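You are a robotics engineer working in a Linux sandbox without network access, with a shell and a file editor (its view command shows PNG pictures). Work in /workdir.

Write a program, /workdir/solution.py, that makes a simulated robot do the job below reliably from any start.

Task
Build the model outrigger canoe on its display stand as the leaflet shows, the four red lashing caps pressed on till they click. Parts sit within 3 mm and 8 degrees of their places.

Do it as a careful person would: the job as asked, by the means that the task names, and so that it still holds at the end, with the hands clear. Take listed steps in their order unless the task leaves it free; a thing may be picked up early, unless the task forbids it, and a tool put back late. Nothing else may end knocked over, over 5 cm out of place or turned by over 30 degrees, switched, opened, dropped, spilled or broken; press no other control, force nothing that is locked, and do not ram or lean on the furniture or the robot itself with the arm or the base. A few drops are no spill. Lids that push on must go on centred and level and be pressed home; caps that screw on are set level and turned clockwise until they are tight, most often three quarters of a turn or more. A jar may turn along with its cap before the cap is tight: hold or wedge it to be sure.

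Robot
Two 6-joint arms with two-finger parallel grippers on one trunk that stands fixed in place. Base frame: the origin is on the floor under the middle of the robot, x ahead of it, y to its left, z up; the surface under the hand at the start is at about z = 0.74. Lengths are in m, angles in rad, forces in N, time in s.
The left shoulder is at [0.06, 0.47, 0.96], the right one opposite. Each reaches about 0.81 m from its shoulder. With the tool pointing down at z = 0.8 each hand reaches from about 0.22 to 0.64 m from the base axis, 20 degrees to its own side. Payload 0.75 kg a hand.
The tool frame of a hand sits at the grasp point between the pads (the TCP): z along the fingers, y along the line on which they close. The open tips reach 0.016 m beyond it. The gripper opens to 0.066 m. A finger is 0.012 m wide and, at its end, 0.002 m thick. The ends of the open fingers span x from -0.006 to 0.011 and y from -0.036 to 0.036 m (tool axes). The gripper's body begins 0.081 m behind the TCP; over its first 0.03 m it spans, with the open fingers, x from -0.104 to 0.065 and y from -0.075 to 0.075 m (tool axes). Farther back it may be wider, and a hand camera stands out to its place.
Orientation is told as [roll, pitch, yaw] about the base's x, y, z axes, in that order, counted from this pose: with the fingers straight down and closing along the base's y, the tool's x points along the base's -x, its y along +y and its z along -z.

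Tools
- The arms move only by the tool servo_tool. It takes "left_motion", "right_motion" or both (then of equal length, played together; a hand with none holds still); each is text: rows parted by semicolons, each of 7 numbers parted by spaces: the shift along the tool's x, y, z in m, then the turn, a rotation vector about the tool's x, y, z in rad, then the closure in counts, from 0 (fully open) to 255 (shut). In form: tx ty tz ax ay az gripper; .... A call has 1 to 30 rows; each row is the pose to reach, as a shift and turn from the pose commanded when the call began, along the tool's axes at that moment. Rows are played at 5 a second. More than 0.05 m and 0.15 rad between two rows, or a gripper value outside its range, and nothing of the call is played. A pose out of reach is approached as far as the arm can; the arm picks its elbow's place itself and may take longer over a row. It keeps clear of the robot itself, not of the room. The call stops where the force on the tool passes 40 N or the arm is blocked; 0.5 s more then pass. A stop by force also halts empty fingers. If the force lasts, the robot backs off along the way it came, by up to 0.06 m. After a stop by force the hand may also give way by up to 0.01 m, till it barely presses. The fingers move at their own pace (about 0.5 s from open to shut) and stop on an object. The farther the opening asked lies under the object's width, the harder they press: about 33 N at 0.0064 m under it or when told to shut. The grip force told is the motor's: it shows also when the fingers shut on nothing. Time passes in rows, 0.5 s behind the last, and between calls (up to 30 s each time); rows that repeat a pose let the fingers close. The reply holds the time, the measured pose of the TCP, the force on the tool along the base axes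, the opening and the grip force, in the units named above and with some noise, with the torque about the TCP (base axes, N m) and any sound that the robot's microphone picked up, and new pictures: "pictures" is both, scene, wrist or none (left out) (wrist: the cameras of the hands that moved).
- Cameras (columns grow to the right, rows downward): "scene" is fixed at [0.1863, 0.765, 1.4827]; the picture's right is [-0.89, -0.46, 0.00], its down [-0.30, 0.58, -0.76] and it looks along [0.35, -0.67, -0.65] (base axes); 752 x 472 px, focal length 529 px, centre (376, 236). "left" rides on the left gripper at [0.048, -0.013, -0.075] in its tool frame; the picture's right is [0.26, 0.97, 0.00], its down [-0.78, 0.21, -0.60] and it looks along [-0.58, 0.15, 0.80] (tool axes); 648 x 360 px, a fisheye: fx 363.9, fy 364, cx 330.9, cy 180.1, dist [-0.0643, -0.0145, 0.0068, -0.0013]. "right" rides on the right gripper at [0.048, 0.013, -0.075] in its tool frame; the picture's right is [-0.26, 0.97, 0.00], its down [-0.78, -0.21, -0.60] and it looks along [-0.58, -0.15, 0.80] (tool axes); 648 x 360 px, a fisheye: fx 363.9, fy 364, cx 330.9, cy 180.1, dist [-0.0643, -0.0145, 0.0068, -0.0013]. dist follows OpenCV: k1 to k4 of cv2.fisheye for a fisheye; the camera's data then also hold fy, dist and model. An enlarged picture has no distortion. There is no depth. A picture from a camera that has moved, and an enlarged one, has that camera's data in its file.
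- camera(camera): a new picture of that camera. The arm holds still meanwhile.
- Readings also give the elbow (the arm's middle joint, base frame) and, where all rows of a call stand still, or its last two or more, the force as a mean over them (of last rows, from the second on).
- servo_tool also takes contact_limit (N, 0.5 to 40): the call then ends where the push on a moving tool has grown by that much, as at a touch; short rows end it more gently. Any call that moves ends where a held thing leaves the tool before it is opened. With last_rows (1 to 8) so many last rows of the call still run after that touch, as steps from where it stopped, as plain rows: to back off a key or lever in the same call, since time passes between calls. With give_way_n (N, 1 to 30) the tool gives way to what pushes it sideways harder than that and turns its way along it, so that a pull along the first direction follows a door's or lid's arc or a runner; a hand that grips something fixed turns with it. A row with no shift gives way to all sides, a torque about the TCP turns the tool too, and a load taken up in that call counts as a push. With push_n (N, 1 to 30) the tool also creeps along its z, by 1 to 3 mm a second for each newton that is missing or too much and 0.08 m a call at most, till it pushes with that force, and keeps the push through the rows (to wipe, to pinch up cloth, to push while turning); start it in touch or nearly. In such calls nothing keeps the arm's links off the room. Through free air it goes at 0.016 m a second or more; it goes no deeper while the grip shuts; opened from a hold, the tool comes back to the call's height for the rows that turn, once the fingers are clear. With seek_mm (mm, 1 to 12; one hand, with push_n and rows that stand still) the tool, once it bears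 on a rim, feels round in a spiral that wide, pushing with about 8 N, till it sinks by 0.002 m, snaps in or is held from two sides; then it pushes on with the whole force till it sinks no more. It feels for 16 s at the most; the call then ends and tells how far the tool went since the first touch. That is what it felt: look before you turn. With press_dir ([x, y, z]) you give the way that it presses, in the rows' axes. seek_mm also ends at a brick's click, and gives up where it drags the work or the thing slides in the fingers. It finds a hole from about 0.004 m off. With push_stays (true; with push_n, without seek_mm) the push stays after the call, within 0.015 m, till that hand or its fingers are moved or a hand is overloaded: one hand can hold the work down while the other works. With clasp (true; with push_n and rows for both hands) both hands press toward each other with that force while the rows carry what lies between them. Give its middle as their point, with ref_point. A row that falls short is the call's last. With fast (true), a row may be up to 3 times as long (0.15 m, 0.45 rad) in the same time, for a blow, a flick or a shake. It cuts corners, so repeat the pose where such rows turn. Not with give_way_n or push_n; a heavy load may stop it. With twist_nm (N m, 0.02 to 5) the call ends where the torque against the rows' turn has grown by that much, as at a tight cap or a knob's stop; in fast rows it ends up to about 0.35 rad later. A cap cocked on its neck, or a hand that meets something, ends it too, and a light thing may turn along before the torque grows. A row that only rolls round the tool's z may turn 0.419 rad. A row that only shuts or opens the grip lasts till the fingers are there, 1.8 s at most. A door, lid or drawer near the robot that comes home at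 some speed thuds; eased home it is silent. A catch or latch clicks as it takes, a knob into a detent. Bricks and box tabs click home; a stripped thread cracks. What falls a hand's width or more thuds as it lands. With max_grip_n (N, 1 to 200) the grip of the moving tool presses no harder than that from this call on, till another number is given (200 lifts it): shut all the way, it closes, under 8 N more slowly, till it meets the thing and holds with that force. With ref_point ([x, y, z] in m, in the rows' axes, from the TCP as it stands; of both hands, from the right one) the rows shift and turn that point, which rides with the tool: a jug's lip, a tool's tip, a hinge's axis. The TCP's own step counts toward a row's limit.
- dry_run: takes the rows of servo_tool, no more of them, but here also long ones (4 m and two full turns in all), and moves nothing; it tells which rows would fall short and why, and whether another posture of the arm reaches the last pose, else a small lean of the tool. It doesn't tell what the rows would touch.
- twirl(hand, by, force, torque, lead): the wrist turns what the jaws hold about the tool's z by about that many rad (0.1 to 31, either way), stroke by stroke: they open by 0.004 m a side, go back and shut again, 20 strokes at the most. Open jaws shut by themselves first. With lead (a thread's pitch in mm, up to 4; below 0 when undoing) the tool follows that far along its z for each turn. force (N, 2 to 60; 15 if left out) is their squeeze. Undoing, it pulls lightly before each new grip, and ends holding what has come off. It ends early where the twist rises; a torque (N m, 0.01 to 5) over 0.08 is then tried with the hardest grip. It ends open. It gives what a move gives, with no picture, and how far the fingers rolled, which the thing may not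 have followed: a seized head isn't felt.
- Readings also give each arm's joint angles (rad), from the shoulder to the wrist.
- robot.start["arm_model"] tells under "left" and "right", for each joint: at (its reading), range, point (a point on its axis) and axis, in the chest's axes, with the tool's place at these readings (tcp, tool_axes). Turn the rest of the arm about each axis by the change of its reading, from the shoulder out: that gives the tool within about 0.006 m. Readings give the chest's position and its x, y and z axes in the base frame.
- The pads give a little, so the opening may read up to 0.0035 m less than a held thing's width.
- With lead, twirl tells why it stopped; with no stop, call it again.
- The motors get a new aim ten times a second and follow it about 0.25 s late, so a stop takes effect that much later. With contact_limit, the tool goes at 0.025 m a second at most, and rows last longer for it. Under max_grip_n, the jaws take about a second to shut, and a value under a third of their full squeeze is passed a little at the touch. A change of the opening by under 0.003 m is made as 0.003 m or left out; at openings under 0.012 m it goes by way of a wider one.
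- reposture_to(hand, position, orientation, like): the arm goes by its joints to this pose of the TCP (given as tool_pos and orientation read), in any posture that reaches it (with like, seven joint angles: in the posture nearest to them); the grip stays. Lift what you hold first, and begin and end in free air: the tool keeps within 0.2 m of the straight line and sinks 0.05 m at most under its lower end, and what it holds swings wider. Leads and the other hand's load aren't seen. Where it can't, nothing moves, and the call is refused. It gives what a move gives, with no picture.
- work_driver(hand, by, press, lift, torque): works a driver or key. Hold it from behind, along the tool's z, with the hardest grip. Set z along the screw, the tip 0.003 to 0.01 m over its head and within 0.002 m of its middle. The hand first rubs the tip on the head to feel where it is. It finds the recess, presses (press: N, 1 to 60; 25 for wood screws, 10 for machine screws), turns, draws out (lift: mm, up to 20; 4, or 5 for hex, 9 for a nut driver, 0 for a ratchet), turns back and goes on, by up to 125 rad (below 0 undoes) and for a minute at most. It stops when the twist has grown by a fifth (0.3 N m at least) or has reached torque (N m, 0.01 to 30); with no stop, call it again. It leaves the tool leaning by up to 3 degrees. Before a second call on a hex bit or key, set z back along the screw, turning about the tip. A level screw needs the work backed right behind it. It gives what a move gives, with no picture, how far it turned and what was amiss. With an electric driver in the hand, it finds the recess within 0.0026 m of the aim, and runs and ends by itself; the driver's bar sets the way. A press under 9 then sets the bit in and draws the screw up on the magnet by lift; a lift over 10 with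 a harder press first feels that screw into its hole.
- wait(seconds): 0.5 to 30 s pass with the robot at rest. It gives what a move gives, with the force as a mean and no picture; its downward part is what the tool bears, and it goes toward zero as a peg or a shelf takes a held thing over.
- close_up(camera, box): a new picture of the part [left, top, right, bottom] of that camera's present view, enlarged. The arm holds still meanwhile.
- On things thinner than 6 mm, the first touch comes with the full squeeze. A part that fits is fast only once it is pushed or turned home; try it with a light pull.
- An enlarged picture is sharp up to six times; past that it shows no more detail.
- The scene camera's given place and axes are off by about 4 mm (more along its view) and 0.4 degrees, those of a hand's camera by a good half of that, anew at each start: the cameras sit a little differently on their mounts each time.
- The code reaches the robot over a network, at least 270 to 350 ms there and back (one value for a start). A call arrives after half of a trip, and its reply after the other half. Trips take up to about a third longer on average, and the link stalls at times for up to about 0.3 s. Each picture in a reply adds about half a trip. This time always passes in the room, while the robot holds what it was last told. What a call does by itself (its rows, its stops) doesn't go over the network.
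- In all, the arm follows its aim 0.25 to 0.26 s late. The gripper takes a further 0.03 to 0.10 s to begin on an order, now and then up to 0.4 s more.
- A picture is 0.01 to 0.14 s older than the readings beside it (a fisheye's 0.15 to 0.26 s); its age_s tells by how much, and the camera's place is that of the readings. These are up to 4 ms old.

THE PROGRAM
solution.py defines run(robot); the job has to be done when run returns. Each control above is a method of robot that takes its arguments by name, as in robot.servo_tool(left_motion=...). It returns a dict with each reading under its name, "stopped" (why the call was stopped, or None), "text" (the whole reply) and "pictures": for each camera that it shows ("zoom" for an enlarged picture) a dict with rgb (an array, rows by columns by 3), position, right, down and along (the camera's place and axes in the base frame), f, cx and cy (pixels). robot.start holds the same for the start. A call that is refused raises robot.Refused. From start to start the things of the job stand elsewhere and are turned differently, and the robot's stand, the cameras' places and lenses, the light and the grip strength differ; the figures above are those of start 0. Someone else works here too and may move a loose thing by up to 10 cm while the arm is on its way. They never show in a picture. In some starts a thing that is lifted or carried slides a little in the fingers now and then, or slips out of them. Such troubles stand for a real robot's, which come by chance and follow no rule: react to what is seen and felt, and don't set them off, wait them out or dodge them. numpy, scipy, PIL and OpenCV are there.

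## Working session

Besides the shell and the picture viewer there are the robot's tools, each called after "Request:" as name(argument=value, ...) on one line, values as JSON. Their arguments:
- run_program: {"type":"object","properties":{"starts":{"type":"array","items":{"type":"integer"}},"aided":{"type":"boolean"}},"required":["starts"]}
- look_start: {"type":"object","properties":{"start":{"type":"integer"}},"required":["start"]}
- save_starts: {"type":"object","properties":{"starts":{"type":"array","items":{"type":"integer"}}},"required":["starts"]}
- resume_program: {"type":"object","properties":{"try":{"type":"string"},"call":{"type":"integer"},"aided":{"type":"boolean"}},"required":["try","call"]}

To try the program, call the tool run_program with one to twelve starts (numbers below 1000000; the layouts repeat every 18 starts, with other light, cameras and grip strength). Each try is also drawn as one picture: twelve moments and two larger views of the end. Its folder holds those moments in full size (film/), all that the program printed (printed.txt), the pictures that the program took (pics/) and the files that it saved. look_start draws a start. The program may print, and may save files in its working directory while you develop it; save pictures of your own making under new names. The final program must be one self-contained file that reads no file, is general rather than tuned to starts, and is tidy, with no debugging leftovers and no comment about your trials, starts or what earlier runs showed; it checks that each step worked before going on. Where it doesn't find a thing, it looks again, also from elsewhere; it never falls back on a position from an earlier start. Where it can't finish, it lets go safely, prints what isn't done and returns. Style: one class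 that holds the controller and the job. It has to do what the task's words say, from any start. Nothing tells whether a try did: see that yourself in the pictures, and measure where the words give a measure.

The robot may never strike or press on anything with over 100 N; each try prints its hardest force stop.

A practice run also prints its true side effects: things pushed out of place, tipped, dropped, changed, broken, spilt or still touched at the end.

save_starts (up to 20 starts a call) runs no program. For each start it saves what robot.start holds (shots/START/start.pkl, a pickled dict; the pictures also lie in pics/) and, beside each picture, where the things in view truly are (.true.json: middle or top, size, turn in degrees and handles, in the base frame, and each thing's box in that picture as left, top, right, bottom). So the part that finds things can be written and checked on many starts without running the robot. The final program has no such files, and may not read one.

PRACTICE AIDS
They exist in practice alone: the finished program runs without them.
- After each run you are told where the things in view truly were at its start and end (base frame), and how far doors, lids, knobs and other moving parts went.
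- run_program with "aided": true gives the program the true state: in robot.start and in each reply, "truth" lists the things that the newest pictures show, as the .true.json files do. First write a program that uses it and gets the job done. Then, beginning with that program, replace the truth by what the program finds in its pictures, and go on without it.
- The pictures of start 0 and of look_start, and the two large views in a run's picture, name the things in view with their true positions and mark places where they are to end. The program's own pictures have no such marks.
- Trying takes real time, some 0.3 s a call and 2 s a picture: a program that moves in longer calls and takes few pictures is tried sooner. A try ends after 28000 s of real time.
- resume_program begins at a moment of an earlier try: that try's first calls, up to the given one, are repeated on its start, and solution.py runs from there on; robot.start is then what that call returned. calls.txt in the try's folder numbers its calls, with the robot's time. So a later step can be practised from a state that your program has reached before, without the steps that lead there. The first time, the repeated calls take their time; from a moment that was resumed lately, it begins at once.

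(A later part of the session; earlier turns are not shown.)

```bash
cd /workdir; cat src/seek.py
```

```text
from hands import *

LOOKOUTS = ((0.31, 0.07, -0.15), (0.44, 0.2, -0.5), (0.48, 0.46, -0.15), (0.3, 0.36, -0.15))
# How far the table's brightness and colour may differ between one camera's pictures.
DRIFT = np.array([0.3, 0.08, 0.08])


class Seek(Hands):
    # -------------------------------------------------------------- finding things

    def overview(self, camera, points=None):
        """A wide picture around the points, or of what lies ahead of a hand's fingers; it also tells the table's colour."""
        ahead = apply(self.pose(camera), unit(np.array([0, -0.25, 1])))
        view = self.expose(self.photograph(camera, ahead, 0.57) if points is None else self.photograph(camera, points, 0.09))
        pixels = np.argwhere(view.free[::8, ::8])[:, ::-1] * 8
        spots = self.rays_to(view, pixels, TABLE)[:, :2]
        x, y = pixels[((spots > self.area[0] + [0.02, 0.1]) & (spots < self.area[1] - 0.08)).all(1)].T
        if len(x) > 100 or not camera.colours:
            camera.colours.append(np.median(view.image[y, x] if len(x) else view.image[view.free], 0))
            camera.table = np.median(camera.colours, 0)
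            view.table = camera.table + np.clip(camera.colours[-1] - camera.table, -DRIFT, DRIFT)
        return view

    def find_edge(self):
        """Finds the table's front edge: the farthest long line across the scene camera's picture."""
        xs, slopes, ys = np.arange(0.15, 0.43, 0.002), np.linspace(-0.03, 0.03, 13), np.linspace(-0.5, 0.5, 100)
        lines = np.stack(np.broadcast_arrays(xs[:, None, None] + slopes[:, None] * ys, ys, TABLE), -1)
        view = self.expose(self.photograph(self.scene, lines[[0, -1], 0].reshape(-1, 3)))
        pixels = project(view, lines @ view.back[:3, :3].T + view.back[:3, 3])
        x, y = np.moveaxis(np.clip(pixels + 0.5, 0, view.size - 1).astype(int), -1, 0)
        near = closeness(view, pixels, np.gradient(pixels, axis=2)[..., ::-1] * [-1, 1], 2.5)
        support = ((near * view.free[y, x]).sum(2) / (view.free[y, x].sum(2) + 10)).max(1)
        self.area[0, 0] = xs[support > 0.55].max(initial=self.area[0, 0])
        self.note("edge", self.area[0, 0], [(round(x, 3), round(s, 2)) for x, s in zip(xs.tolist(), support.tolist()) if s > 0.4][-6:])

    def find_leaflet(self):
        """Finds what stands at the back of the table without being part of the kit, and takes it for a board that leans back."""
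        spots = np.stack(np.broadcast_arrays(np.arange(0.65, 0.87, 0.008)[:, None], np.arange(-0.5, 0.5, 0.008), TABLE), -1)
        view = self.overview(self.scene, spots[[0, 0, -1, -1], [0, -1, 0, -1]])
        x, y = np.moveaxis(np.clip(project(view, spots @ view.back[:3, :3].T + view.back[:3, 3]) + 0.5, 0, view.size - 1).astype(int), -1, 0)
        strange = view.free[y, x] & (norm((view.image[y, x] - view.table)[..., 1:], axis=-1) > 0.13)
        strange = ndimage.binary_opening(ndimage.binary_closing(np.pad(strange, 3, "edge"), np.ones((2, 2))), np.ones((5, 5)))[3:-3, 3:-3]
        foot = spots[strange.argmax(0), np.arange(strange.shape[1])][strange.any(0)]
        self.leaflet = np.concatenate([foot + [0.4 * height, 0, height] for height in np.arange(0.005, 0.26, 0.025)])

    def rays_to(self, view, pixels, heights):
        """Where the rays through these pixels come down to these heights."""
        eye = self.pose(view.camera)
        rays = np.c_[(pixels - view.centre) / view.f, np.ones(len(pixels))] @ eye[:3, :3].T
        return eye[:3, 3] + rays * ((heights - eye[2, 3]) / np.minimum(rays[:, 2], -1e-3))[:, None]

    def on_table(self, view, name, rests, count=6000):
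        """The poses in which the view may show a part that lies in one of these ways, or anyhow if there are none, and their likeness."""
        form, pixels, points, anyhow = KINDS[name].form, [], [], not rests
        for tone in np.unique(form.tones[form.tones > 0]):
            found = np.argwhere((tone_maps(view)[tone] > 0.8) & view.free)[:, ::-1]
            spots = self.rays_to(view, found, TABLE)[:, :2]
            found, number = found[((spots > self.area[0]) & (spots < self.area[1])).all(1)], int(count * np.mean(form.tones == tone))
            if len(found) > 30:
                pixels += list(self.random.choice(found, number))
                points += list(self.random.choice(form.skin[form.tones == tone], number))
        if len(pixels) < count / 8:
            return []
        rests = rests or [frame(R, Z * (lift - (form.corners @ R[2]).min()))
                          for R, lift in zip(Rotation.random(1000, self.random).as_matrix(), self.random.exponential(0.012, 1000))]
        turning, count = len(KINDS[name].turns) <= 2 or len(rests) > 1, len(pixels)
        poses = np.array(rests)[self.random.integers(len(rests), size=count)]
        poses[:, :3] = Rotation.from_rotvec(self.random.uniform(0, 2 * np.pi * turning, (count, 1)) * Z).as_matrix() @ poses[:, :3]
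        points = np.einsum("nij,nj->ni", poses[:, :3, :3], points) + poses[:, :3, 3]
        ground = self.ground(self.rays_to(view, np.array(pixels), TABLE + 0.015 + points[:, 2]) - points)
        poses[:, :3, 3] += self.rays_to(view, np.array(pixels), ground + points[:, 2]) - points
        step = 0.22 * form.radius / MM + 2
        if anyhow:
            for share, count in ((0.8, 60), (0.4, 20)):
                poses, _ = best_poses([view], form, poses, step * share, 0.3 * share, form.centre, count, broad=0.4)
        else:
            poses, _ = best_poses([view], form, poses, [step, step, 0], [0, 0, 0.35 * turning], form.centre)
        return list(zip(*best_poses([view], form, poses, [3, 3, 5], [0.05, 0.05, 0.03], form.centre, 12)))

    def in_rack(self, view, name):
        """The same for a part that stands in its rack."""
        poses = np.array(self.slots(name))
        self.expose(view, [thing for thing in self.things if thing.kind.endswith("rack")])
        return list(zip(*best_poses([view], KINDS[name].form, poses, 2.5, 0.05, 0 * Z))) if len(poses) else []

    def confirm(self, camera, thing, T, racked):
        """Checks in an enlarged picture that the thing is at T (camera frame), and enters it there if so."""
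        view = self.photograph(camera, apply(self.pose(camera) @ T, thing.form.corners))
        before, results = self.remember(), [(0.66 if thing.kind.endswith("rack") else 0.58, self.remember())]
        for settled in (True, False)[:1 + (thing.fallen or thing.kind in ("platform", "prow"))]:
            self.put(thing, camera, T)
            middle = self.middle(thing)
            self.loosen(thing, [1, 1, 7 + 8 * thing.propped], [0.06 + 0.06 * thing.propped] * 2 + [0.03], frame(swing(Z, unit(middle - self.pose(camera)[:3, 3])), middle))
            self.attach(thing, None)
            if settled and racked:
                rack, apart, height, _ = SLOTS[thing.kind]
                slots = [apply(self.pose(self.the(rack)), np.array([x, 0, height]) * MM) for x in (-apart, apart)]
                self.assume(thing, frame(thing.T[:3, :3], min(slots, key=lambda slot: norm(slot - thing.T[:3, 3]))), 1.5, 1, self.the(rack))
            elif settled:
                self.assume(thing, self.resting(thing), [99, 99, 0.4], [0.004, 0.004, 9])
            results.append((np.nan_to_num(self.align(view, [thing])[0]) - 0.03 * (not settled), self.remember()))
            self.restore(before)
        score, memory = max(results, key=lambda result: result[0])
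        self.restore(memory)
        if thing.found and KINDS[thing.kind].grasps and (score < 0.68 or camera is self.scene or thing.propped):
            thing.glimpse = unit(self.middle(thing) - self.pose(camera)[:3, 3])
        self.note("confirm", camera.name, thing.kind, [round(r[0], 2) for r in results[1:]], thing.found and (self.middle(thing) * 1e3).round())
        return thing.found

    def still_there(self, camera, thing):
        return not self.look(camera, [thing])[0] < FAIR or self.regain(thing, [camera]).any()

    def scan(self, view):
        """Forgets the loose things that a view doesn't show at their places, and finds those that are missing."""
        known = [thing for thing in self.things if thing.found and thing.parent is None and inside(view, apply(view.back, self.middle(thing)))]
        self.match(view, known[:5])
        for thing in known:
            if KINDS[thing.kind].grasps and thing.step is None and view.camera is not self.scene:
                beneath = [other for other in known if other is thing or not KINDS[other.kind].grasps]
                like = best_poses([self.expose(view, beneath)], thing.form, self.pose(thing)[None], 1.5, 0.02, thing.form.centre, 1)[1][0]
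                if like[2] > 0.7 and merit(like) < 0.5 and not self.still_there(view.camera, thing):
                    self.forget(thing)
        cells = apply(view.back, CELLS)
        x, y = np.clip(project(view, cells), 0, view.size - 1).astype(int).T
        room = cv2.distanceTransform(self.expose(view).free.astype(np.uint8), cv2.DIST_L2, 3)[y, x] * cells[:, 2] / view.f
        self.searched += (np.clip(room / 0.025, 0, 1) * np.minimum(0.3 / norm(cells, axis=1), 1)) ** 2
        for name in dict.fromkeys(thing.kind for thing in self.things if not thing.found):
            spec, missing = KINDS[name], [thing for thing in self.things if thing.kind == name and not thing.found]
            fallen = any(thing.fallen for thing in missing)
            options = [(T, like, True) for T, like in self.in_rack(view, name)] if name in SLOTS else []
            if fallen or name == "prow" or name not in SLOTS:
                self.expose(view, [thing for thing in self.things if thing.kind in TOPS and (fallen or name in ("prow", "platform"))])
                options += [(T, like, False) for T, like in self.on_table(view, name, spec.rests if fallen or name == "prow" else spec.rests[:1])]
            if any(thing.propped for thing in missing):
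                options += [(T, like, False) for T, like in self.on_table(view, name, [], 20000)]
            options, tried, most = [(view.back @ T, like, racked) for T, like, racked in options], [], len(missing) + 2
            for T, like, racked in sorted(options, key=lambda option: -merit(option[1])):
                middle = apply(T, spec.form.centre)
                if missing and len(tried) < most and merit(like) > 0.57 and like[1] > 0.45 and like[2] > 0.7 - 0.15 * racked and all(
                        norm(np.cross(middle, ray)) > 0.009 + 0.2 * spec.form.radius for ray in tried):
                    tried.append(unit(middle))
                    self.note("  try", name, like)
                    if self.confirm(view.camera, missing[0], T, racked):
                        missing.pop(0)

    def visit(self, points, distances, **demands):
        """Takes the nearer free hand to look at the points; gives its camera if that could be done."""
        nearer = HANDS[int(points[:, 1].mean() < 0)]
        hand = OTHER[nearer] if self.arms[nearer].load else nearer
        with contextlib.suppress(Setback):
            self.retire(OTHER[hand])
            return self.peer(hand, points, distances, **demands) and self.arms[hand].camera

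    def all_found(self, wanted):
        """Tells whether these things are found, after a second look from another side at all that has only been glimpsed."""
        for thing in self.things:
            ray, thing.glimpse = thing.glimpse, None
            if thing.found and ray is not None:
                points = apply(self.pose(thing), thinned(thing.form.skin, 12))
                camera = self.visit(points, np.add((0.17, 0.32), thing.form.radius), across=[ray, 0.5 * Z], without=[thing])
                self.loosen(thing, [1.5, 1.5, 0.5], 0.02)
                if camera and not self.still_there(camera, thing):
                    thing.found = thing.lingers = False
                self.note("recheck", thing.kind, bool(camera), thing.found)
        return all(thing.found for thing in wanted)

    def examine(self, points, wanted, across):
        """Looks for the wanted things around the points: with the scene camera, then with a hand's from across these ways."""
        self.note("examine", (points.mean(0) * 1e3).round(), [thing.kind for thing in wanted if not thing.found])
        self.scan(self.overview(self.scene, points))
        camera = not self.all_found(wanted) and self.visit(points, (0.28, 0.44), across=across)
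        if camera:
            self.scan(self.overview(camera))

    def search(self, wanted, near=None, views=20):
        """Looks till the wanted things are found: in their racks, near a point, and where it has looked least."""
        for thing in wanted:
            if thing.kind in SLOTS and not self.all_found([thing]) and self.slots(thing.kind):
                points = np.concatenate([apply(W, thinned(thing.form.skin, 8)) for W in self.slots(thing.kind)])
                self.examine(points, [thing], [0.6 * Z, 0.7 * self.pose(self.the(SLOTS[thing.kind][0]))[:3, 0]])
        interest = 0.03 + (0 if near is None else np.exp(-0.5 * (norm((CELLS - near)[:, :2], axis=1) / 0.08) ** 2))
        interest, around = interest * (CELLS[:, 0] > self.area[0, 0] + 0.02), norm(CELLS[:, None] - CELLS, axis=2) < 0.07
        for i in range(views):
            if self.all_found(wanted):
                return
            weights = interest * 0.1**self.searched * np.clip(cKDTree(self.cloud()[:, :2]).query(CELLS[:, :2])[0] / 0.02, 0.3, 1)
            patch = np.nonzero(around[np.argmax(around @ weights)])[0]
            self.searched[patch] += 0.4
            self.examine(CELLS[patch[np.argsort(-weights[patch])[:8]]], wanted, [0.6 * rotation(Z * i) @ X, 0.6 * (Z if i % 2 else rotation(Z * i) @ Y)])

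    def find_again(self, thing):
        """Looks for a thing that has been moved or has fallen, first around the place where it last was."""
        if thing.sought > 2:
            raise Setback("the %s is gone" % thing.kind)
        self.searched[:] = 0
        self.search([thing], thing.seen_at, 4 if thing.fallen else 7)
        if not self.all_found([thing]):
            thing.fallen, thing.propped, self.searched[:] = True, thing.kind != "stand", 0
            self.search([thing], thing.seen_at)
        if not self.all_found([thing]):
            thing.seen_at, thing.sought = None, thing.sought + 1
            raise Setback("found no %s" % thing.kind)

    def calibrate(self):
        """Learns the errors of each arm from views of the large parts and of its fingers."""
        large = [thing for thing in self.things[:3] if thing.found]
        if not large:
            raise Setback("found no stand")
        points = np.array([self.middle(thing) + Z * 0.03 for thing in large])
        for hand, arm in self.arms.items():
            ray = 0 * X
            for opening in (WIDEST, 0.03, 0.01):
                if self.peer(hand, points, (0.24, 0.33), across=[ray], opening=opening):
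                    ray, fingers = unit(points.mean(0) - self.pose(arm.camera)[:3, 3]), self.fingers(arm)
                    self.look(arm.camera, large)
                    self.look(arm.camera, fingers, [apply(self.pose(finger), PAD) for finger in fingers], 0.02)
            self.retire(hand)

    def survey(self):
        for hand in HANDS:
            self.slide(hand, frame(DOWN, [*self.tool(hand)[:2, 3], 1.08]), 0.15)
        for hand in HANDS:
            self.retire(hand)
        self.find_edge()
        for hand in HANDS:
            for x, y, yaw in LOOKOUTS:
                self.travel(hand, frame(rotation(Z * yaw * SIDE[hand]) @ DOWN, [x, y * SIDE[hand], 1.07]))
                self.scan(self.overview(self.arms[hand].camera))
            self.retire(hand)
        self.search(self.things[:LARGE], views=10)
        self.calibrate()
        wanted = [thing for thing in self.things if thing.kind != "rail"]
        self.search(wanted, views=8)
        for rack in {rack for rack, *_ in SLOTS.values()} - {SLOTS[thing.kind][0] for thing in self.things if thing.found and thing.kind in SLOTS}:
            self.forget(self.the(rack))
        self.search(wanted, views=8)
        spots = self.cloud()[:, :2]
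        for hand in HANDS:
            self.retire(hand)
        self.find_leaflet()
        self.table = spots[:, 0].min(), 0.68, spots[:, 1].min(initial=-0.5), spots[:, 1].max(initial=0.5)
        self.front = max(self.table[0] + 0.06, 0.385)
```

```bash
cd /workdir; awk '$2>1740 && $2<1960' runs/049_start71/calls.txt | awk '{printf "%s:%s:%s  ", $1,$2,$4} END{print ""}'; ls runs/049_start71/pics | sed -n '1,5p'; ls runs/049_start71/
```

```text
979:1742.2:servo_tool  980:1742.5:close_up  981:1743.0:close_up  982:1744.4:close_up  983:1745.2:close_up  984:1746.7:servo_tool  985:1751.8:servo_tool  986:1752.1:close_up  987:1752.6:close_up  988:1753.9:close_up  989:1754.7:close_up  990:1756.2:servo_tool  991:1758.5:servo_tool  992:1758.8:close_up  993:1759.3:close_up  994:1760.6:close_up  995:1761.4:close_up  996:1763.3:servo_tool  997:1764.3:servo_tool  998:1764.6:close_up  999:1765.4:close_up  1000:1767.3:servo_tool  1001:1768.7:servo_tool  1002:1770.2:servo_tool  1003:1771.6:servo_tool  1004:1773.0:servo_tool  1005:1774.5:servo_tool  1006:1775.9:servo_tool  1007:1777.0:servo_tool  1008:1777.3:close_up  1009:1778.1:close_up  1010:1780.6:servo_tool  1011:1780.9:close_up  1012:1781.7:close_up  1013:1783.6:servo_tool  1014:1783.9:close_up  1015:1784.7:close_up  1016:1786.1:servo_tool  1017:1786.4:close_up  1018:1787.3:close_up  1019:1788.0:close_up  1020:1788.8:close_up  1021:1791.1:servo_tool  1022:1793.0:servo_tool  1023:1793.3:close_up  1024:1793.8:close_up  1025:1795.0:close_up  1026:1795.8:close_up  1027:1801.8:servo_tool  1028:1802.1:close_up  1029:1804.1:servo_tool  1030:1804.4:close_up  1031:1806.1:servo_tool  1032:1807.1:servo_tool  1033:1808.1:servo_tool  1034:1809.6:servo_tool  1035:1811.4:servo_tool  1036:1816.6:servo_tool  1037:1820.6:servo_tool  1038:1827.8:servo_tool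  1039:1832.5:servo_tool  1040:1832.8:close_up  1041:1833.3:close_up  1042:1841.6:servo_tool  1043:1846.0:servo_tool  1044:1846.4:close_up  1045:1847.2:close_up  1046:1853.1:servo_tool  1047:1856.1:reposture_to  1048:1863.0:servo_tool  1049:1869.8:servo_tool  1050:1876.6:servo_tool  1051:1877.9:servo_tool  1052:1878.2:close_up  1053:1878.7:close_up  1054:1882.2:servo_tool  1055:1882.6:close_up  1056:1883.3:close_up  1057:1891.6:servo_tool  1058:1895.7:servo_tool  1059:1898.6:servo_tool  1060:1905.6:servo_tool  1061:1905.9:close_up  1062:1906.4:close_up  1063:1913.6:servo_tool  1064:1914.7:reposture_to  1065:1916.5:servo_tool  1066:1916.8:close_up  1067:1918.9:reposture_to  1068:1925.6:servo_tool  1069:1930.9:servo_tool  1070:1931.3:close_up  1071:1932.3:close_up  1072:1938.6:servo_tool  1073:1939.0:close_up  1074:1940.1:close_up  1075:1944.4:servo_tool  1076:1949.3:servo_tool  1077:1949.7:close_up  1078:1950.8:close_up  1079:1957.3:servo_tool  1080:1957.7:close_up  1081:1958.8:close_up  
000_left.json
000_left.png
000_right.json
000_right.png
000_scene.json
calls.txt
film
film.png
pics
printed.txt
solution.py
```

```bash
cd /workdir; cat dev/sheet.py; ls runs/049_start71/pics | grep png | awk -F_ '$1>=1030 && $1<=1085' | tr '\n' ' '
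```

```text
import sys
from PIL import Image, ImageDraw
def sheet(fs,out,cols=3,size=None,labels=None):
    ims=[Image.open(f).convert('RGB') if isinstance(f,str) else Image.fromarray(f) for f in fs]
    if size: ims=[i.resize((size,int(size*i.height/i.width)),Image.LANCZOS) for i in ims]
    w=max(i.width for i in ims); h=max(i.height for i in ims)
    W=Image.new('RGB',(w*cols,h*((len(ims)+cols-1)//cols)))
    for k,i in enumerate(ims):
        t=labels[k] if labels else (fs[k].split('/')[-1] if isinstance(fs[k],str) else str(k))
        ImageDraw.Draw(i).text((3,3),t,fill=(255,255,0)); W.paste(i,((k%cols)*w,(k//cols)*h))
    W.save(out)
if __name__=='__main__': sheet(sys.argv[4:],sys.argv[1],int(sys.argv[2]),int(sys.argv[3]))
1030_zoom.png 1031_zoom.png 1033_zoom.png 1046_zoom.png 1047_zoom.png 1048_zoom.png 1049_zoom.png 1052_zoom.png 1053_zoom.png 1054_zoom.png 1055_zoom.png 1058_zoom.png 1059_zoom.png 1060_zoom.png 1061_zoom.png 1065_zoom.png 1066_zoom.png 1075_zoom.png 1076_zoom.png 1078_zoom.png 1079_zoom.png 1081_zoom.png 1082_zoom.png 1084_zoom.png 1085_zoom.png 
```

```bash
cd /workdir; sed -n 1,330p src/hands.py
```

```text
from core import *

REST = np.array([0.24, 0.42, 1.07])
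# Parts of a larger radius don't fit into a close picture of their joints.
LONG = 0.035


class Hands(Core):
    def note(self, *words):
        pass

    # -------------------------------------------------------------- looking

    def look(self, camera, things, points=None, margin=0.012):
        """Photographs the points, or else the things, and fits the things to the picture."""
        if points is None:
            points = np.concatenate([apply(self.pose(thing), thing.form.corners) for thing in things])
        return self.match(self.photograph(camera, points, margin), things)

    def viewpoint(self, hand, points, distances, busy=(), across=(), unlike=(), without=()):
        """A pose from which the hand's camera sees the points, apart from the busy points and not along the ways across."""
        arm, centre, now = self.arms[hand], np.mean(points, 0), self.joints(hand)
        ahead, options = apply(arm.camera.T, unit(np.array([0, -0.25, 1]))) - arm.camera.T[:3, 3], []
        for yaw, pitch, roll, distance in self.random.uniform([-2.4, -1.0, -0.6, distances[0]], [2.4, 0.9, 0.6, distances[1]], (500, 4)):
            R = rotation(Z * (yaw - 0.5 * SIDE[hand])) @ rotation(Y * pitch) @ rotation(X * roll) @ DOWN
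            eye = centre - R @ ahead * distance
            options.append((frame(R, eye - R @ arm.camera.T[:3, 3]), eye))
        here = self.pose(arm.camera)
        if unit(apply(inverse(here), centre)) @ unit([0, -0.2, 1]) > 0.9 and distances[0] * 0.8 < norm(here[:3, 3] - centre) < distances[1] * 1.1:
            options.append((self.tool(hand), here[:3, 3]))
        rated = []
        for T, eye in options:
            q, ray = self.solve(hand, T), unit(centre - eye)
            if leeway(q) > 0.1 and q[2] > STRETCHED + 0.05 and T[0, 3] > 0.16 and ray[2] < -0.25:
                cost = norm(centre - eye) / distances[1] + 0.1 * norm(q - now) + sum(2 * (ray @ way) ** 2 for way in across) + sum(3 * max(0, ray @ way + 0.2) ** 2 for way in unlike)
                rated.append((cost + max(0, 0.3 - leeway(q)), T, q, eye))
        bodies = [(form, W) for thing, form, W, _ in self.bodies(arm.camera)
                  if not any(thing is t for t in without) and not (thing == "finger" and norm(W[:3, 3] - self.tool(hand)[:3, 3]) < 0.04)]
        solid, best = self.obstacles(hand), (np.inf, None)
        for cost, T, q, eye in sorted(rated, key=lambda option: option[0]):
            if cost >= best[0]:
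                break
            if self.clearance(hand, q, solid, self.opening(hand), self.load(hand)) > 0.025 and (
                    not len(busy) or self.clearance(hand, q, busy, WIDEST) > 0.028):
                shown = unhidden(points - eye, np.arange(len(points)), [(form, shifted(W, -eye), -1 * MM) for form, W in bodies])
                best = min(best, (cost + 3 * (1 - len(shown) / len(points)), T), key=lambda option: option[0])
        return best[1]

    def travel(self, hand, T, opening=None, insist=True):
        """Goes to T around all that is in the way, setting the fingers to the opening meanwhile; the other hand may have to yield."""
        goal = self.solve(hand, T)
        if leeway(goal) < -0.04:
            raise Setback("out of the %s hand's reach" % hand)
        try:
            path = self.route(hand, goal, max(opening or 0, self.opening(hand)), not insist)
        except Setback:
            if not insist:
                raise
            self.retire(OTHER[hand], False)
            return self.travel(hand, T, opening, False)
        if opening is not None:
            self.arms[hand].closure = int(np.interp(opening, *CLOSURES))
        self.play(hand, path, 0.25)

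    def peer(self, hand, points, distances, opening=WIDEST, **demands):
        """Takes the hand to a viewpoint, if there is one."""
        T = self.viewpoint(hand, points, distances, **demands)
        if T is not None:
            self.travel(hand, T, None if self.arms[hand].load else opening)
        return T is not None

    def retire(self, hand, insist=True):
        """Takes the hand out of the way, turned so that what it holds has room."""
        load, points = self.load(hand), self.cloud()
        poses = [frame(rotation(Z * yaw) @ DOWN, REST * [1, SIDE[hand], 1]) for yaw in (0, np.pi / 2, -np.pi / 2)]
        T = max(poses, key=lambda T: min(0.025, self.clearance(hand, self.solve(hand, T), points, WIDEST, load))) if load else poses[0]
        if norm((self.tool(hand) - T)[:3, 3]) > 0.04:
            self.travel(hand, T, None if load else WIDEST, insist)

    # -------------------------------------------------------------- choosing grasps

    def goal(self, step):
        """Where a step's part belongs, given where the parts that hold it are."""
        frames = [self.pose(host.thing) @ inverse(host.T) @ step.T for host in step.hosts]
        points = np.array([apply(W, point) for W, point in zip(frames, step.points)])
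        R = frames[0][:3, :3]
        if len(points) == 2:
            R = swing(R @ unit(step.points[1] - step.points[0]), unit(points[1] - points[0])) @ R
        return frame(R, points.mean(0) - R @ step.points.mean(0))

    def awkwardness(self, hand, T, width, lift=0.04):
        """A cost for the hand to stand at each T, go up by lift and back off, minding only its joints and the table."""
        q = self.solve(hand, T)
        room = leeway(q)
        free = (room > 0.03) & (tip_height(T, spread_for(width)) > TABLE) & (headroom(T, BODY[hand].corners) > 7 * MM)
        near = T[free]
        free[free] = np.minimum(*[leeway(self.solve(hand, shifted(near, way))) for way in (Z * lift, near[..., :3, 2] * -0.045)]) > 0
        lean = np.arccos(np.clip(-T[..., 2, 2], -1, 1))
        return np.where(free, 3 * np.maximum(0, 0.3 - room) + 4 * np.maximum(0, STRETCHED + 0.1 - q[..., 2]) + 0.5 * lean**2, np.inf)

    def tightness(self, hand, T, width, points):
        """A cost for how near the points the hand comes at T and on its way in."""
        gap = self.clearance(hand, self.solve(hand, T), points, spread_for(width), furniture=False)
        if gap < 2.5 * MM or self.clearance(hand, self.solve(hand, T @ frame(p=Z * -0.045)), points, spread_for(width), furniture=False) < 4 * MM:
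            return np.inf
        return max(0, 1 - gap / (8 * MM))

    def stances(self, name, W, hand, points, lift=0.04, askew=0):
        """For each grasp of a part at W, the least cost, and the turn of the part that has it."""
        spec = KINDS[name]
        points = points[norm(points - apply(W, spec.form.centre), axis=1) < spec.form.radius + 0.33]
        tools, widths = skewed(W @ spec.tools, spec.widths, askew)
        tools = raised(tools, widths)
        rough = self.awkwardness(hand, tools, widths, lift) + np.where(widths > WIDEST - 6 * MM, np.inf, 0)
        costs, turns = np.full(len(tools), np.inf), np.zeros(len(tools), int)
        for i, width in enumerate(widths[:, 0]):
            for j in np.argsort(rough[i]):
                if rough[i, j] >= costs[i] - 0.1:
                    break
                costs[i], turns[i] = min((costs[i], turns[i]), (rough[i, j] + self.tightness(hand, tools[i, j], width, points), j))
        return costs, turns

    def free_hands(self, thing=None):
        return [hand for hand, arm in self.arms.items() if arm.load is None or arm.load is thing]

    def access(self, thing, without=()):
        """The cost of taking up a part, and how far askew the fingers have to come for it."""
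        points = self.cloud([thing, *without])
        for askew in (0,) if thing.kind not in ("seat", "boom", "prow") or thing.parent else (0, 0.35, -0.35, 0.7, -0.7, 0.95, -0.95):
            cost = min([self.stances(thing.kind, self.pose(thing), hand, points, askew=askew)[0].min() for hand in self.free_hands(thing)], default=np.inf)
            if np.isfinite(cost):
                return cost + 3 * abs(askew), askew
        return np.inf, 0

    @staticmethod
    def leverage(step):
        """For each grasp, a cost for being beside the part's weight and far from its joints."""
        spec = KINDS[step.kind]
        return np.array([norm((g.point - spec.weight_at)[:2]) / 0.06 + norm(g.point - step.points.mean(0)) / 0.15 for g in spec.grasps])

    def blind(self, step, hand, T, width):
        """Tells whether the single joint of a long part that is held at T is hidden from that hand's own camera."""
        form, camera = KINDS[step.kind].form, self.arms[hand].camera
        if form.radius < LONG or len(step.points) > 1:
            return False
        back = inverse(camera.T)
        points = apply(back @ T, thinned((form.skin + 0.7 * MM * form.normals)[norm(form.skin - step.points[0], axis=1) < 0.012], 40))
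        covers = [(form, back @ T, -0.2 * MM), *[(finger, back @ frame(p=Y * side * width / 2), MM) for side, finger in FINGERS.items()]]
        pixels = self.pixels(camera, points)
        return len(unhidden(points, np.nonzero(((pixels > 0) & (pixels < camera.size)).all(1))[0], covers)) < 0.15 * len(points)

    def blindness(self, step, hand):
        """For each grasp, a cost for the part's being right before the lens of the hand's camera, or its joint out of sight."""
        spec = KINDS[step.kind]
        gaps = cKDTree(spec.form.skin).query([apply(grasp.T, self.arms[hand].camera.T[:3, 3]) for grasp in spec.grasps])[0]
        return 3 * np.clip(2 - gaps / 0.023, 0, 1) + [1.2 * self.blind(step, hand, inverse(grasp.T), grasp.width) for grasp in spec.grasps]

    def free_spots(self, thing, points, keep_out=np.zeros((0, 3))):
        """Poses in which the part could be put down on the table, with a cost for each."""
        spec, (near, far, right, left) = KINDS[thing.kind], self.table
        low = cKDTree(np.concatenate([points[::3], keep_out[::3]])[:, :2])
        upright = spec.rests[0][2, 2] > 0.999
        for count in (700, 4000):
            poses = np.array([placed(x, y, TABLE / MM, yaw) @ rest for rest in spec.rests[:2] + spec.rests[:1]
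                              for x, y, yaw in self.random.uniform([near / MM, right / MM, 0], [far / MM, left / MM, 7], (count, 3))])
            outline = thinned(spec.form.skin, 40) @ poses[:, :2, :3].transpose(0, 2, 1) + poses[:, None, :2, 3]
            room = np.minimum(low.query(outline, distance_upper_bound=0.06)[0].min(1), 0.06)
            free = ((outline > [near + 0.025, right]) & (outline < [far, left])).all((1, 2)) & (room > 0.018)
            if free.sum() > 40:
                break
        return poses[free], ((0.06 - room) / 0.04 + (poses[:, 2, 2] < 0.999) * 1.5 * upright)[free]

    def pair_gap(self, spec, hand, mine, theirs):
        """The gap between the two grippers when they hold one part, the grasps given by their flat indices."""
        key = (mine, theirs)[::SIDE[hand]]
        if key not in spec.gaps:
            (A, a), (B, b) = [(spec.tools.reshape(-1, 4, 4)[i], spread_for(spec.widths[i // len(spec.turns), 0])) for i in key]
            spec.gaps[key] = -1 if A[:3, 2] @ B[:3, 2] > 0.55 or norm(apply(A, PAD) - apply(B, PAD)) < 0.018 else min(
                gripper_gap("left", apply(inverse(A) @ B, gripper_points("right", b, 5)), a),
                gripper_gap("right", apply(inverse(B) @ A, gripper_points("left", a, 5)), b))
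        return spec.gaps[key]

    def plan(self, thing, finish, changes=2):
        """The cheapest way to end up holding a part, given the cost of finishing with each hand and grasp.

        Gives the cost and the first hold: hand, grasp, turn of the part, and the change of grasp that follows, if any.
        """
        spec, points, held = KINDS[thing.kind], self.cloud([thing]), getattr(thing.parent, "hand", None)
        count, askew, hands = len(spec.grasps), 0 if held else self.access(thing)[1], self.free_hands(thing)
        if held:
            start = {held: (np.where(np.arange(count) == self.nearest_grasp(thing)[0], 0, np.inf), np.zeros(count, int))}
        else:
            start = {hand: self.stances(thing.kind, self.pose(thing), hand, points, askew=askew) for hand in hands}
        values = {hand: finish[hand] if hand in hands else np.full(count, np.inf) for hand in HANDS}
        nexts, stops = {hand: [None] * count for hand in hands}, None
        for depth in range(changes + 1):
            cost, hand, i = min((cost, hand, i) for hand in start for i, cost in enumerate(start[hand][0] + values[hand]))
            if cost < 3 * (depth + 1) or depth == changes or all(np.isinf(costs).all() for costs in values.values()):
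                return cost, Record(hand=hand, grasp=spec.grasps[i], turn=spec.turns[start[hand][1][i]], change=nexts[hand][i], askew=askew)
            stops = stops or self.stops(thing, points)
            better = {hand: values[hand].copy() for hand in HANDS}
            for hand, change in itertools.product(hands, (self.relay, self.handover)):
                for i, cost, how in change(spec, hand, stops, values):
                    if cost < better[hand][i]:
                        better[hand][i], nexts[hand][i] = cost, how
            values = better

    def stops(self, thing, points):
        """Poses on the table and in the air in which a part could change its grasp, with each hand's cost of each grasp there."""
        spec = KINDS[thing.kind]
        spots, costs = self.free_spots(thing, points)
        near, far = np.sort([norm(spots[:, :2, 3] - SHOULDER[hand][:2], axis=1) for hand in HANDS], 0)
        some = np.argsort(costs + 6 * far + 30 * np.maximum(0, near - 0.58) + self.random.uniform(0, 1.5, len(costs)))[:40 if len(spec.turns) > 2 else 160]
        air = np.array([frame(R, centre - R @ spec.weight_at) for R, centre in zip(
            Rotation.random(250, self.random).as_matrix(), self.random.uniform([0.27, -0.07, 0.93], [0.4, 0.07, 1.04], (250, 3)))])
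        solid = cKDTree(points)
        air = air[[len(spec.turns) <= 2 and solid.query(apply(W, thinned(spec.form.skin, 40)))[0].min() > 0.05
                   and apply(W, spec.form.corners)[:, 2].min() > TABLE + 0.05 for W in air]]
        table = {hand: self.awkwardness(hand, raised(spots[some, None, None] @ spec.tools, spec.widths), spec.widths) for hand in HANDS}
        aloft = {hand: 0.3 * self.awkwardness(hand, air[:, None, None] @ spec.tools, spec.widths, 0) for hand in HANDS}
        return Record(points=points, spots=spots[some], spot_costs=costs[some], table=table, air=air, aloft=aloft)

    def relay(self, spec, hand, stops, values):
        """For each of the hand's grasps, the best place to put the part down and take it anew."""
        def checked(hand, costs, spot):
            """The least of the costs (by grasp and turn) at a spot that has room for the hand."""
            for flat in np.argsort(costs, axis=None)[:6]:
                i, j = divmod(flat, costs.shape[1])
                if np.isfinite(costs[i, j]):
                    width = spec.grasps[i].width
                    cost = costs[i, j] + self.tightness(hand, raised(stops.spots[spot] @ spec.tools[i, j], width), width, stops.points[::2])
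                    if np.isfinite(cost):
                        return cost, j
            return np.inf, 0

        onward = stops.spot_costs + [min(checked(other, stops.table[other][spot] + values[other][:, None], spot)[0] for other in HANDS)
                                     for spot in range(len(stops.spots))]
        totals = stops.table[hand] + onward[:, None, None] + 2
        for i in range(len(spec.grasps)):
            for spot in np.argsort(totals[:, i].min(1))[:4]:
                cost, j = checked(hand, np.where(np.arange(len(spec.grasps))[:, None] == i, totals[spot], np.inf), spot)
                if np.isfinite(cost):
                    yield i, cost, Record(T=stops.spots[spot] @ spec.turns[j], taker=None)
                    break

    def handover(self, spec, hand, stops, values):
        """For each of the hand's grasps, the best pose and grasp in which the other hand takes the part over."""
        other, turns = OTHER[hand], len(spec.turns)
        if not len(stops.air):
            return
        takes = (stops.aloft[other] + values[other][:, None]).reshape(len(stops.air), -1)
        takers = [j for j in np.argsort(takes.min(0))[:70] if np.isfinite(takes[:, j].min())]
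        for i in range(len(spec.grasps) if takers else 0):
            totals, best = stops.aloft[hand][:, i, :1] + takes[:, takers] + 2, (np.inf, None)
            for k in np.argsort(totals.min(0)):
                stop = totals[:, k].argmin()
                if totals[stop, k] >= best[0]:
                    break
                gap = self.pair_gap(spec, hand, i * turns, takers[k])
                cost = totals[stop, k] + 2 * max(0, 1 - gap / (16 * MM))
                if gap > 7 * MM and cost < best[0]:
                    best = cost, Record(T=stops.air[stop], taker=spec.grasps[takers[k] // turns], turn=spec.turns[takers[k] % turns])
            yield i, *best

    def nearest_grasp(self, thing):
        """The indices of the grasp and turn that come closest to how a part is held."""
        spec = KINDS[thing.kind]
        off = thing.T @ spec.tools
        misses = norm(off[..., :3, :3] @ PAD + off[..., :3, 3] - PAD, axis=-1) / 0.02 + norm(off[..., :3, :3] - np.eye(3), axis=(-2, -1))
        return np.unravel_index(misses.argmin(), misses.shape)

    # -------------------------------------------------------------- taking and letting go

    def rename(self, thing, turn):
        """Gives a symmetric part the frame that is turned by turn."""
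        A = adjoint(inverse(turn))
        thing.T = thing.T @ turn
        self.covariance[thing.at] = A @ self.covariance[thing.at]
        self.covariance[:, thing.at] = self.covariance[:, thing.at] @ A.T

    def settle(self, hand, T, point, within, tries=4, speed=0.05):
        """Goes to T and corrects till the point (in the tool's frame) is within these mm along the base axes."""
        for _ in range(tries):
            miss = apply(self.tool(hand), point) - apply(T, point)
            if norm(miss / (np.array(within) * MM)) < 1 and angle(self.tool(hand), T) < 0.012:
                return
            self.slide(hand, T, speed)

    def make_room(self, hand, poses, load=None):
        """Sends the other hand to its rest if it is in the way of these poses."""
        other = OTHER[hand]
        points = self.arm_cloud(other, self.joints(other), self.opening(other), self.load(other))
        if any(self.clearance(hand, self.solve(hand, T), points, WIDEST, load, furniture=False) < 0.028 for T in poses):
            self.retire(other)

    def pick(self, thing, hand, grasp, askew=0):
        arm, opening = self.arms[hand], spread_for(skewed(grasp.T, grasp.width, askew)[1])

        def stance(back):
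            return raised(*skewed(self.pose(thing) @ grasp.T, grasp.width, askew)) @ frame(p=-Z * back)

        giver = getattr(thing.parent, "hand", None)
        if not giver:
            self.make_room(hand, [stance(0), stance(0.045), shifted(stance(0), Z * 0.05)], (thing.form, inverse(grasp.T)))
        wide = self.clearance(hand, self.solve(hand, stance(0.045)), self.obstacles(hand), WIDEST) > 8 * MM
        self.travel(hand, stance(0.045), WIDEST if wide else opening)
        self.loosen(thing, [1.5, 1.5, 0.2], [0.003, 0.003, 0.02])
        if not giver:
            self.sighted(arm.camera, thing)
        elif not self.regain(thing, [arm.camera, self.arms[giver].camera]).any():
            raise Setback("the %s can't be made out in the hand" % thing.kind)
        arm.closure, arm.grasp = int(np.interp(opening, *CLOSURES)), grasp
        self.slide(hand, stance(0.02))
        self.sighted(arm.camera, thing, apply(self.pose(thing), grasp.point))
        self.slide(hand, stance(0))
        self.settle(hand, stance(0), PAD, [1.6, 1.6, 1.6], 3)
        self.grip(hand, 0)
        self.note("grip", thing.kind, hand, round(self.opening(hand) / MM, 1), round(grasp.width / MM, 1))
        if not -5 * MM < self.opening(hand) - grasp.width < 2.5 * MM or self.opening(hand) < 0.8 * MM:
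            self.open_and_leave(hand)
            self.lose(thing, "the fingers did not close on the %s" % thing.kind)
        self.attach(thing, arm)
        arm.load, arm.held_at, thing.propped = thing, self.opening(hand), False
        if giver:
            self.open_and_leave(giver)
        point, closing, axis = apply(thing.T, grasp.point), thing.T[:3, :3] @ grasp.T[:3, 1], thing.T[:3, 2]
        R = swing(unit(Y - axis * axis[1]) if grasp.spins else closing, Y)
        thing.T = frame(R, point * [1, 0, 1] - R @ point) @ thing.T
        self.loosen(thing, np.add([0.7, 0.7, 0.5], 4 * abs(askew)), [0.015, 0.025, 0.015 + 0.04 * grasp.spins], self.pads(hand))
```

```bash
cd /workdir; sed -n 330,600p src/hands.py
```

```text
    def pads(self, hand):
        """The frame between the pads: they close along its y, and its z is the held part's as nearly as can be."""
        x, _, z = self.arms[hand].load.T[:3, 2]
        return self.tool(hand) @ frame(rotation(Y * math.atan2(x, z)), PAD)

    def forget(self, thing, fallen=False):
        thing.lingers = not hasattr(thing.parent, "hand")
        self.attach(thing, None)
        thing.found, thing.fallen, thing.seen_at = False, thing.fallen or fallen, self.middle(thing)

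    def lose(self, thing, why, fallen=False):
        """Gives up a thing's pose, unless it is in a hand, and with it the step."""
        if not hasattr(thing.parent, "hand"):
            self.forget(thing, fallen)
        raise Setback(why)

    def sighted(self, camera, thing, point=None):
        """Makes sure of a thing's pose, or of its part around a point between the fingers."""
        things = [thing, *(self.fingers(camera.parent) if point is not None else [])]
        points = None if point is None else [point, *[apply(self.pose(finger), PAD) for finger in things[1:]]]
        scores = self.look(camera, things, points, 0.02 if point is None else min(0.045, 0.012 + thing.form.radius))
        self.note("  sighted", thing.kind, scores)
        if scores[0] < (FAIR if point is None else POOR) and not self.regain(thing, [camera]).any():
            self.lose(thing, "the %s is not where it was" % thing.kind)

    def slack(self, thing):
        """How a thing may have shifted, in the fingers, in its joints or where it stands: a frame, and mm and rad along its axes."""
        if hasattr(thing.parent, "hand"):
            spins = thing.parent.grasp.spins
            return self.pads(thing.parent.hand), np.array([6 - 4 * spins, 0.5, 6]), np.array([0.02, 0.4 - 0.2 * spins, 0.02 + 0.2 * spins])
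        if thing.parent:
            return self.pose(thing), np.array([2, 2, 4]), np.array([0.05, 0.05, 0.1])
        return frame(p=self.middle(thing)), np.array([5, 5, 2]), np.array([0.04, 0.04, 0.15])

    def regain(self, thing, cameras):
        """Searches pictures of a whole thing for it near its last pose; gives their scores, or zeros if they don't show it."""
        W, (about, shift, turn) = self.pose(thing), self.slack(thing)
        views = [self.expose(self.photograph(camera, apply(W, thing.form.corners), 0.03), self.things) for camera in cameras]
        steps = self.random.normal(size=(1500, 6)) * np.r_[shift * MM, turn]
        poses = np.array([about @ twist(step) for step in steps]) @ inverse(about) @ W
        best = best_poses(views, thing.form, poses, 0.3 * shift + 0.6, 0.15 * turn + 0.01, apply(inverse(W), about[:3, 3]), 8, about[:3, :3])[0][0]
        before, results = self.remember(), []
        for T, handicap in ((W, 0), (best, 0.03)):
            thing.T = inverse(self.pose(thing.parent)) @ T
            self.loosen(thing, 0.2 * shift + 0.4, 0.1 * turn + 0.01, about)
            scores = np.nan_to_num([self.match(view, [thing])[0] for view in views], nan=POOR)
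            results.append((scores.mean() - handicap, scores, self.remember()))
            self.restore(before)
        _, scores, memory = max(results, key=lambda result: result[0])
        shown = scores.max() > (FAIR if scores.min() >= POOR else GOOD + 0.06)
        self.restore(memory if shown else before)
        self.note("  REGAIN", thing.kind, *[result[1].round(2) for result in results], (untwist(inverse(about) @ self.pose(thing) @ inverse(W) @ about) * 1e3).round(1))
        return scores * shown

    def open_and_leave(self, hand):
        arm = self.arms[hand]
        arm.load = None
        self.grip(hand, spread_for(arm.grasp.width))
        self.slide(hand, self.tool(hand) @ frame(p=-Z * 0.045), 0.1)

    def release(self, hand, parent):
        self.attach(self.arms[hand].load, parent)
        self.open_and_leave(hand)

    def carry(self, hand, W):
        """Takes the held part to the pose W."""
        T = W @ inverse(self.arms[hand].load.T)
        self.make_room(hand, [T, shifted(T, Z * 0.04), shifted(T, Z * -0.03)], self.load(hand))
        self.travel(hand, T)

    def grounded(self, hand, T):
        """The tool's pose T, moved up or down till the held part or the fingertips just reach the table."""
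        arm = self.arms[hand]
        lowest = (T @ arm.load.T)[..., 2, :] @ np.c_[arm.load.form.corners, np.ones(len(arm.load.form.corners))].T
        return shifted(T, (TABLE - np.minimum(lowest.min(-1), tip_height(T, spread_for(arm.grasp.width)) - 1.5 * MM))[..., None] * Z)

    def put_down(self, hand, W):
        thing = self.arms[hand].load
        self.carry(hand, shifted(W, Z * 0.025))
        self.loosen_grip(hand)
        self.sighted(self.arms[hand].camera, thing)
        T = self.grounded(hand, np.array([W @ inverse(thing.T), self.tool(hand)]))
        fits = np.isfinite(self.awkwardness(hand, T, self.arms[hand].grasp.width)) & [angle(*T) < 0.25, True]
        if not fits.any():
            raise Setback("the %s has turned in the fingers" % thing.kind)
        for height in (0.006, -0.001):
            self.slide(hand, shifted(T[fits.argmax()], Z * height), 0.04, learn=height > 0)
        self.release(hand, None)
        self.lay(thing, 2, 0.05)
        thing.fallen = True
        self.sighted(self.arms[hand].camera, thing)

    def loosen_grip(self, hand):
        """Allows for the held part's having crept in the fingers, which keep it midway between them."""
        arm, pads = self.arms[hand], self.pads(hand)
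        thing, spec, (i, j) = arm.load, KINDS[arm.load.kind], self.nearest_grasp(arm.load)
        self.loosen(thing, [1, 0.3, 1], [0.01, 0.035, 0.01 + 0.015 * arm.grasp.spins], pads)
        aside = apply(thing.T @ spec.turns[j], spec.grasps[i].point)[1]
        self.assume(thing, shifted(self.pose(thing), -aside * pads[:3, 1]), [999, 0.4, 999], 99, arm, pads)

    def set_aside(self, hand, keep_out=np.zeros((0, 3))):
        """Puts the held part down on a free spot of the table; if the hand can't lean as far as that takes, the part is left to tip over."""
        thing, points, width = self.arms[hand].load, self.cloud(), self.arms[hand].grasp.width
        spots, costs = self.free_spots(thing, points, keep_out)
        costs, level = costs + 3 * norm(spots[:, :2, 3] - [0.4, 0.25 * SIDE[hand]], axis=1), spots @ inverse(thing.T)
        upright = unit(np.cross(level[:, :3, 2], -Z)) * np.arccos(np.clip(-level[:, 2, 2:3], -1, 1))
        for share in (0, 0.15, 0.3, 0.6, 1):
            tools = level.copy()
            tools[:, :3, :3] = Rotation.from_rotvec(share * upright).as_matrix() @ level[:, :3, :3]
            tools = self.grounded(hand, tools)
            totals = costs + self.awkwardness(hand, tools, width) + 150 * np.maximum(0, (tools - level)[:, 2, 3] - 5 * MM)
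            for i in np.argsort(totals)[:60]:
                if np.isfinite(totals[i] + self.tightness(hand, tools[i], width, points)):
                    return self.put_down(hand, tools[i] @ thing.T)
        raise Setback("no place to put the %s down" % thing.kind)

    def ground(self, points, without=None):
        """The height of the table, the stand's board or a rack under these points."""
        height = TABLE + 0 * points[..., 0]
        for thing in self.things:
            if thing.kind in TOPS and thing.found and thing is not without:
                over = (np.abs(apply(inverse(self.pose(thing)), points)[..., :2]) < TOPS[thing.kind][:2]).all(-1)
                height = np.where(over, TABLE + TOPS[thing.kind][2], height)
        return height

    def resting(self, thing):
        """The pose at rest on the ground that is nearest to a thing's own."""
        spec, W = KINDS[thing.kind], self.pose(thing)
        rest = max((rest @ turn for rest in spec.rests for turn in spec.turns), key=lambda rest: rest[2, :3] @ W[2, :3])
        yaw = heading(frame(swing(W[:3, :3] @ rest[2, :3], Z) @ W[:3, :3] @ rest[:3, :3].T))
        weight = apply(W, spec.weight_at)
        return frame(rotation(Z * yaw), [*weight[:2], self.ground(weight, thing)]) @ rest

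    def lay(self, thing, shift, turn, about=None):
        """Takes it that a thing has come to rest on the table, near its present pose."""
        self.put(thing, None, self.resting(thing))
        self.loosen(thing, [shift, shift, 0.2], [0.002, 0.002, turn], about)

    def fetch(self, thing, finish, most=3):
        """Gets hold of a part, changing the grasp up to so many times; gives the hand."""
        for changes in np.minimum((3, 2, 2, 1, 1, 0), most):
            if not hasattr(thing.parent, "hand"):
                self.uncover(thing)
            cost, hold = self.plan(thing, finish, changes)
            self.note("plan %.2f" % cost, hold.hand, hold.grasp.point * 1e3, hold.grasp.T[:3, 2], hold.change and ("handover" if hold.change.taker else "relay"))
            if np.isinf(cost) and hasattr(thing.parent, "hand") and most:
                self.set_aside(thing.parent.hand)
                continue
            if np.isinf(cost):
                break
            if hasattr(thing.parent, "hand"):
                self.rename(thing, KINDS[thing.kind].turns[self.nearest_grasp(thing)[1]])
            else:
                seated = thing.parent and self.height(thing.step) < thing.step.depth
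                self.rename(thing, hold.turn)
                self.pick(thing, hold.hand, hold.grasp, hold.askew)
                if seated:
                    self.draw_out(thing.step, hold.hand)
                self.slide(hold.hand, shifted(self.tool(hold.hand), Z * (0.015 if seated else 0.035)))
            if not hold.change:
                return hold.hand
            if hold.change.taker:
                self.carry(hold.hand, hold.change.T)
                self.rename(thing, hold.change.turn)
                self.loosen_grip(hold.hand)
                self.pick(thing, OTHER[hold.hand], hold.change.taker)
                self.slide(hold.hand, self.tool(hold.hand) @ frame(p=-Z * 0.03), 0.1)
                self.retire(hold.hand)
            else:
                self.put_down(hold.hand, hold.change.T)
        raise Setback("no way to take the %s to its place" % thing.kind)

    def poke_poses(self, hand, point, points):
        """Poses in which the shut fingertips rest on a point from above; the best first, each with its cost."""
        turns = self.random.uniform([-np.pi, -0.8, -0.5], [np.pi, 0.8, 0.5], (800, 3)) * np.c_[np.ones(800), self.random.random((800, 2)) ** 0.7]
        tools = np.array([frame(rotation(Z * yaw) @ rotation([roll, lean, 0]) @ DOWN, point) for yaw, lean, roll in turns])
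        tools = np.array([T @ frame(p=np.array([-3.5 + np.clip(T[2, 0] * 15, -3, 3), 0, -16]) * MM) for T in tools])
        costs = self.awkwardness(hand, tools, 0)
        for i in np.argsort(costs)[:np.isfinite(costs).sum()]:
            if self.clearance(hand, self.solve(hand, shifted(tools[i], Z * 0.012)), points, 0) > 8 * MM:
                yield costs[i], tools[i]

    def scratch(self, hand, thing):
        """Joint waypoints in which an arm, its elbow still, draws the shut fingertips in from behind a part, or from as far out as it reaches."""
        skin, weight = (apply(self.pose(thing), points) for points in (thing.form.skin, KINDS[thing.kind].weight_at))
        out, path = unit((weight - SHOULDER[hand]) * [1, 1, 0]), []
        beyond = ((skin - weight) @ out)[np.abs((skin - weight) @ np.cross(Z, out)) < 0.008].max(initial=0) + 0.01
        spots = np.r_[weight[:2], self.ground(weight) - 2 * MM] + np.outer(beyond - np.arange(0, 0.2, 0.004), out)
        for lean in np.linspace(0.85, 0.45, 6):
            R = rotation(Z * math.atan2(out[1], out[0])) @ rotation(Y * -lean) @ DOWN
            joints = self.solve(hand, np.array([frame(R, spot - R @ (TIP + X * 0.0055)) for spot in spots]))
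            elbow = path[0][2] if path else max(joints[0, 2], JOINT_RANGE[0, 2] + 0.03)
            path.append(np.array([np.interp(elbow, joints[:, 2], column) for column in joints.T]))
        return path

    def rake(self, thing):
        """Draws a low part that can't be grasped where it lies toward a shoulder."""
        W, points, options = self.pose(thing), self.cloud([thing]), []
        skin = apply(W, thing.form.skin)
        above = Z * (np.ptp(skin[:, 2]) + 0.014)
        solid = cKDTree(points[np.abs(points[:, 2] - skin[:, 2].min() - 0.016) < 0.014, :2])
        for hand in self.free_hands():
            tools = [self.frames(hand, q)[-1] for q in self.scratch(hand, thing)]
            first, last = apply(tools[0], TIP), apply(tools[-1], TIP)
            way = (last - first) * [0.8, 0.8, 0]
            gaps = [solid.query((skin[::3] + share * way)[:, :2])[0].min() for share in np.linspace(0, 1, 6)]
            clear = min(self.clearance(hand, self.solve(hand, shifted(T, Z * 0.014)), points, 0) for T in tools) > 6 * MM
            if clear and min(gaps) > min(gaps[0] - MM, 0.004) and ((skin - first) @ unit(way)).max() > 0.006 and above[2] < 0.05:
                options.append((((skin - first) @ unit(way)).mean(), hand, tools, way))
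        if not options:
            raise Setback("no way to take the %s" % thing.kind)
        _, hand, tools, way = max(options, key=lambda option: option[0])
        self.note("rake", thing.kind, hand, way, tools[0][:3, 3], _)
        self.make_room(hand, [tools[0], tools[-1], shifted(tools[0], Z * 0.04)])
        self.travel(hand, shifted(tools[0], above), 0)
        self.sighted(self.arms[hand].camera, thing)
        path = self.scratch(hand, thing)
        self.play(hand, path[:1], 0.04, learn=False)
        self.play(hand, path[1:], 0.04, learn=False)
        self.slide(hand, shifted(self.tool(hand), above + Z * 0.02))
        thing.T = shifted(thing.T, way * 0.7)
        self.lose(thing, "the %s has been drawn nearer" % thing.kind, fallen=True)

    def uncover(self, thing):
        """Puts aside the loose parts that keep the hands from a thing."""
        while np.isinf(self.access(thing)[0]):
            loose = sorted((other for other in self.loose() if other is not thing and not other.blocked),
                           key=lambda other: norm(self.middle(other) - self.middle(thing)) - other.form.radius)[:5]
            for count in (1, 2, 3):
                cost, group = min([(self.access(thing, group)[0] + sum(other.form.radius for other in group) / 0.06, group)
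                                   for group in itertools.combinations(loose, count)], key=lambda option: option[0], default=(np.inf, ()))
                if np.isfinite(cost):
                    break
            else:
                if thing.parent:
                    raise Setback("no way to take the %s off" % thing.kind)
                self.rake(thing)
            thing.blocked, middle = True, self.middle(thing)
            try:
                self.park(min(group, key=lambda other: self.access(other)[0]), middle + circle(0, 0, 0, 70) * MM)
            finally:
                thing.blocked = False

    def loose(self):
        return [thing for thing in self.things if thing.found and thing.parent is None and KINDS[thing.kind].grasps and thing.kind != "stand"]

    def parking(self, thing, keep_out):
        """For each hand and grasp, the cost of putting a part down on a free spot of the table."""
        spec = KINDS[thing.kind]
        spots, costs = self.free_spots(thing, self.cloud([thing]), keep_out)
        tools = raised(spots[np.argsort(costs)[:80], None, None] @ spec.tools, spec.widths)
        if len(tools) < 3:
            raise Setback("no place to put the %s down" % thing.kind)
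        return {hand: np.sort(self.awkwardness(hand, tools, spec.widths).min(2), 0)[:3].mean(0) for hand in HANDS}

    def park(self, thing, keep_out):
        """Moves a part to a free spot of the table."""
        self.note("park", thing.kind)
        self.set_aside(self.fetch(thing, self.parking(thing, keep_out)), keep_out)

    @staticmethod
    def distrust(step, hand):
        """For each grasp, a cost for its being like one with which the part did not go in."""
        tools = KINDS[step.kind].tools
        return sum(3 * (norm(tools[..., :3, :] - T[:3], axis=(-2, -1)).min(1) < 0.6) for side, T in step.failures if side == hand)

    def finishing(self, step, thing):
        points = self.cloud([thing])
        return {hand: 1.5 * self.stances(step.kind, self.goal(step), hand, points, step.depth + 0.02)[0] + self.leverage(step)
                + self.blindness(step, hand) + self.distrust(step, hand) for hand in HANDS}
```

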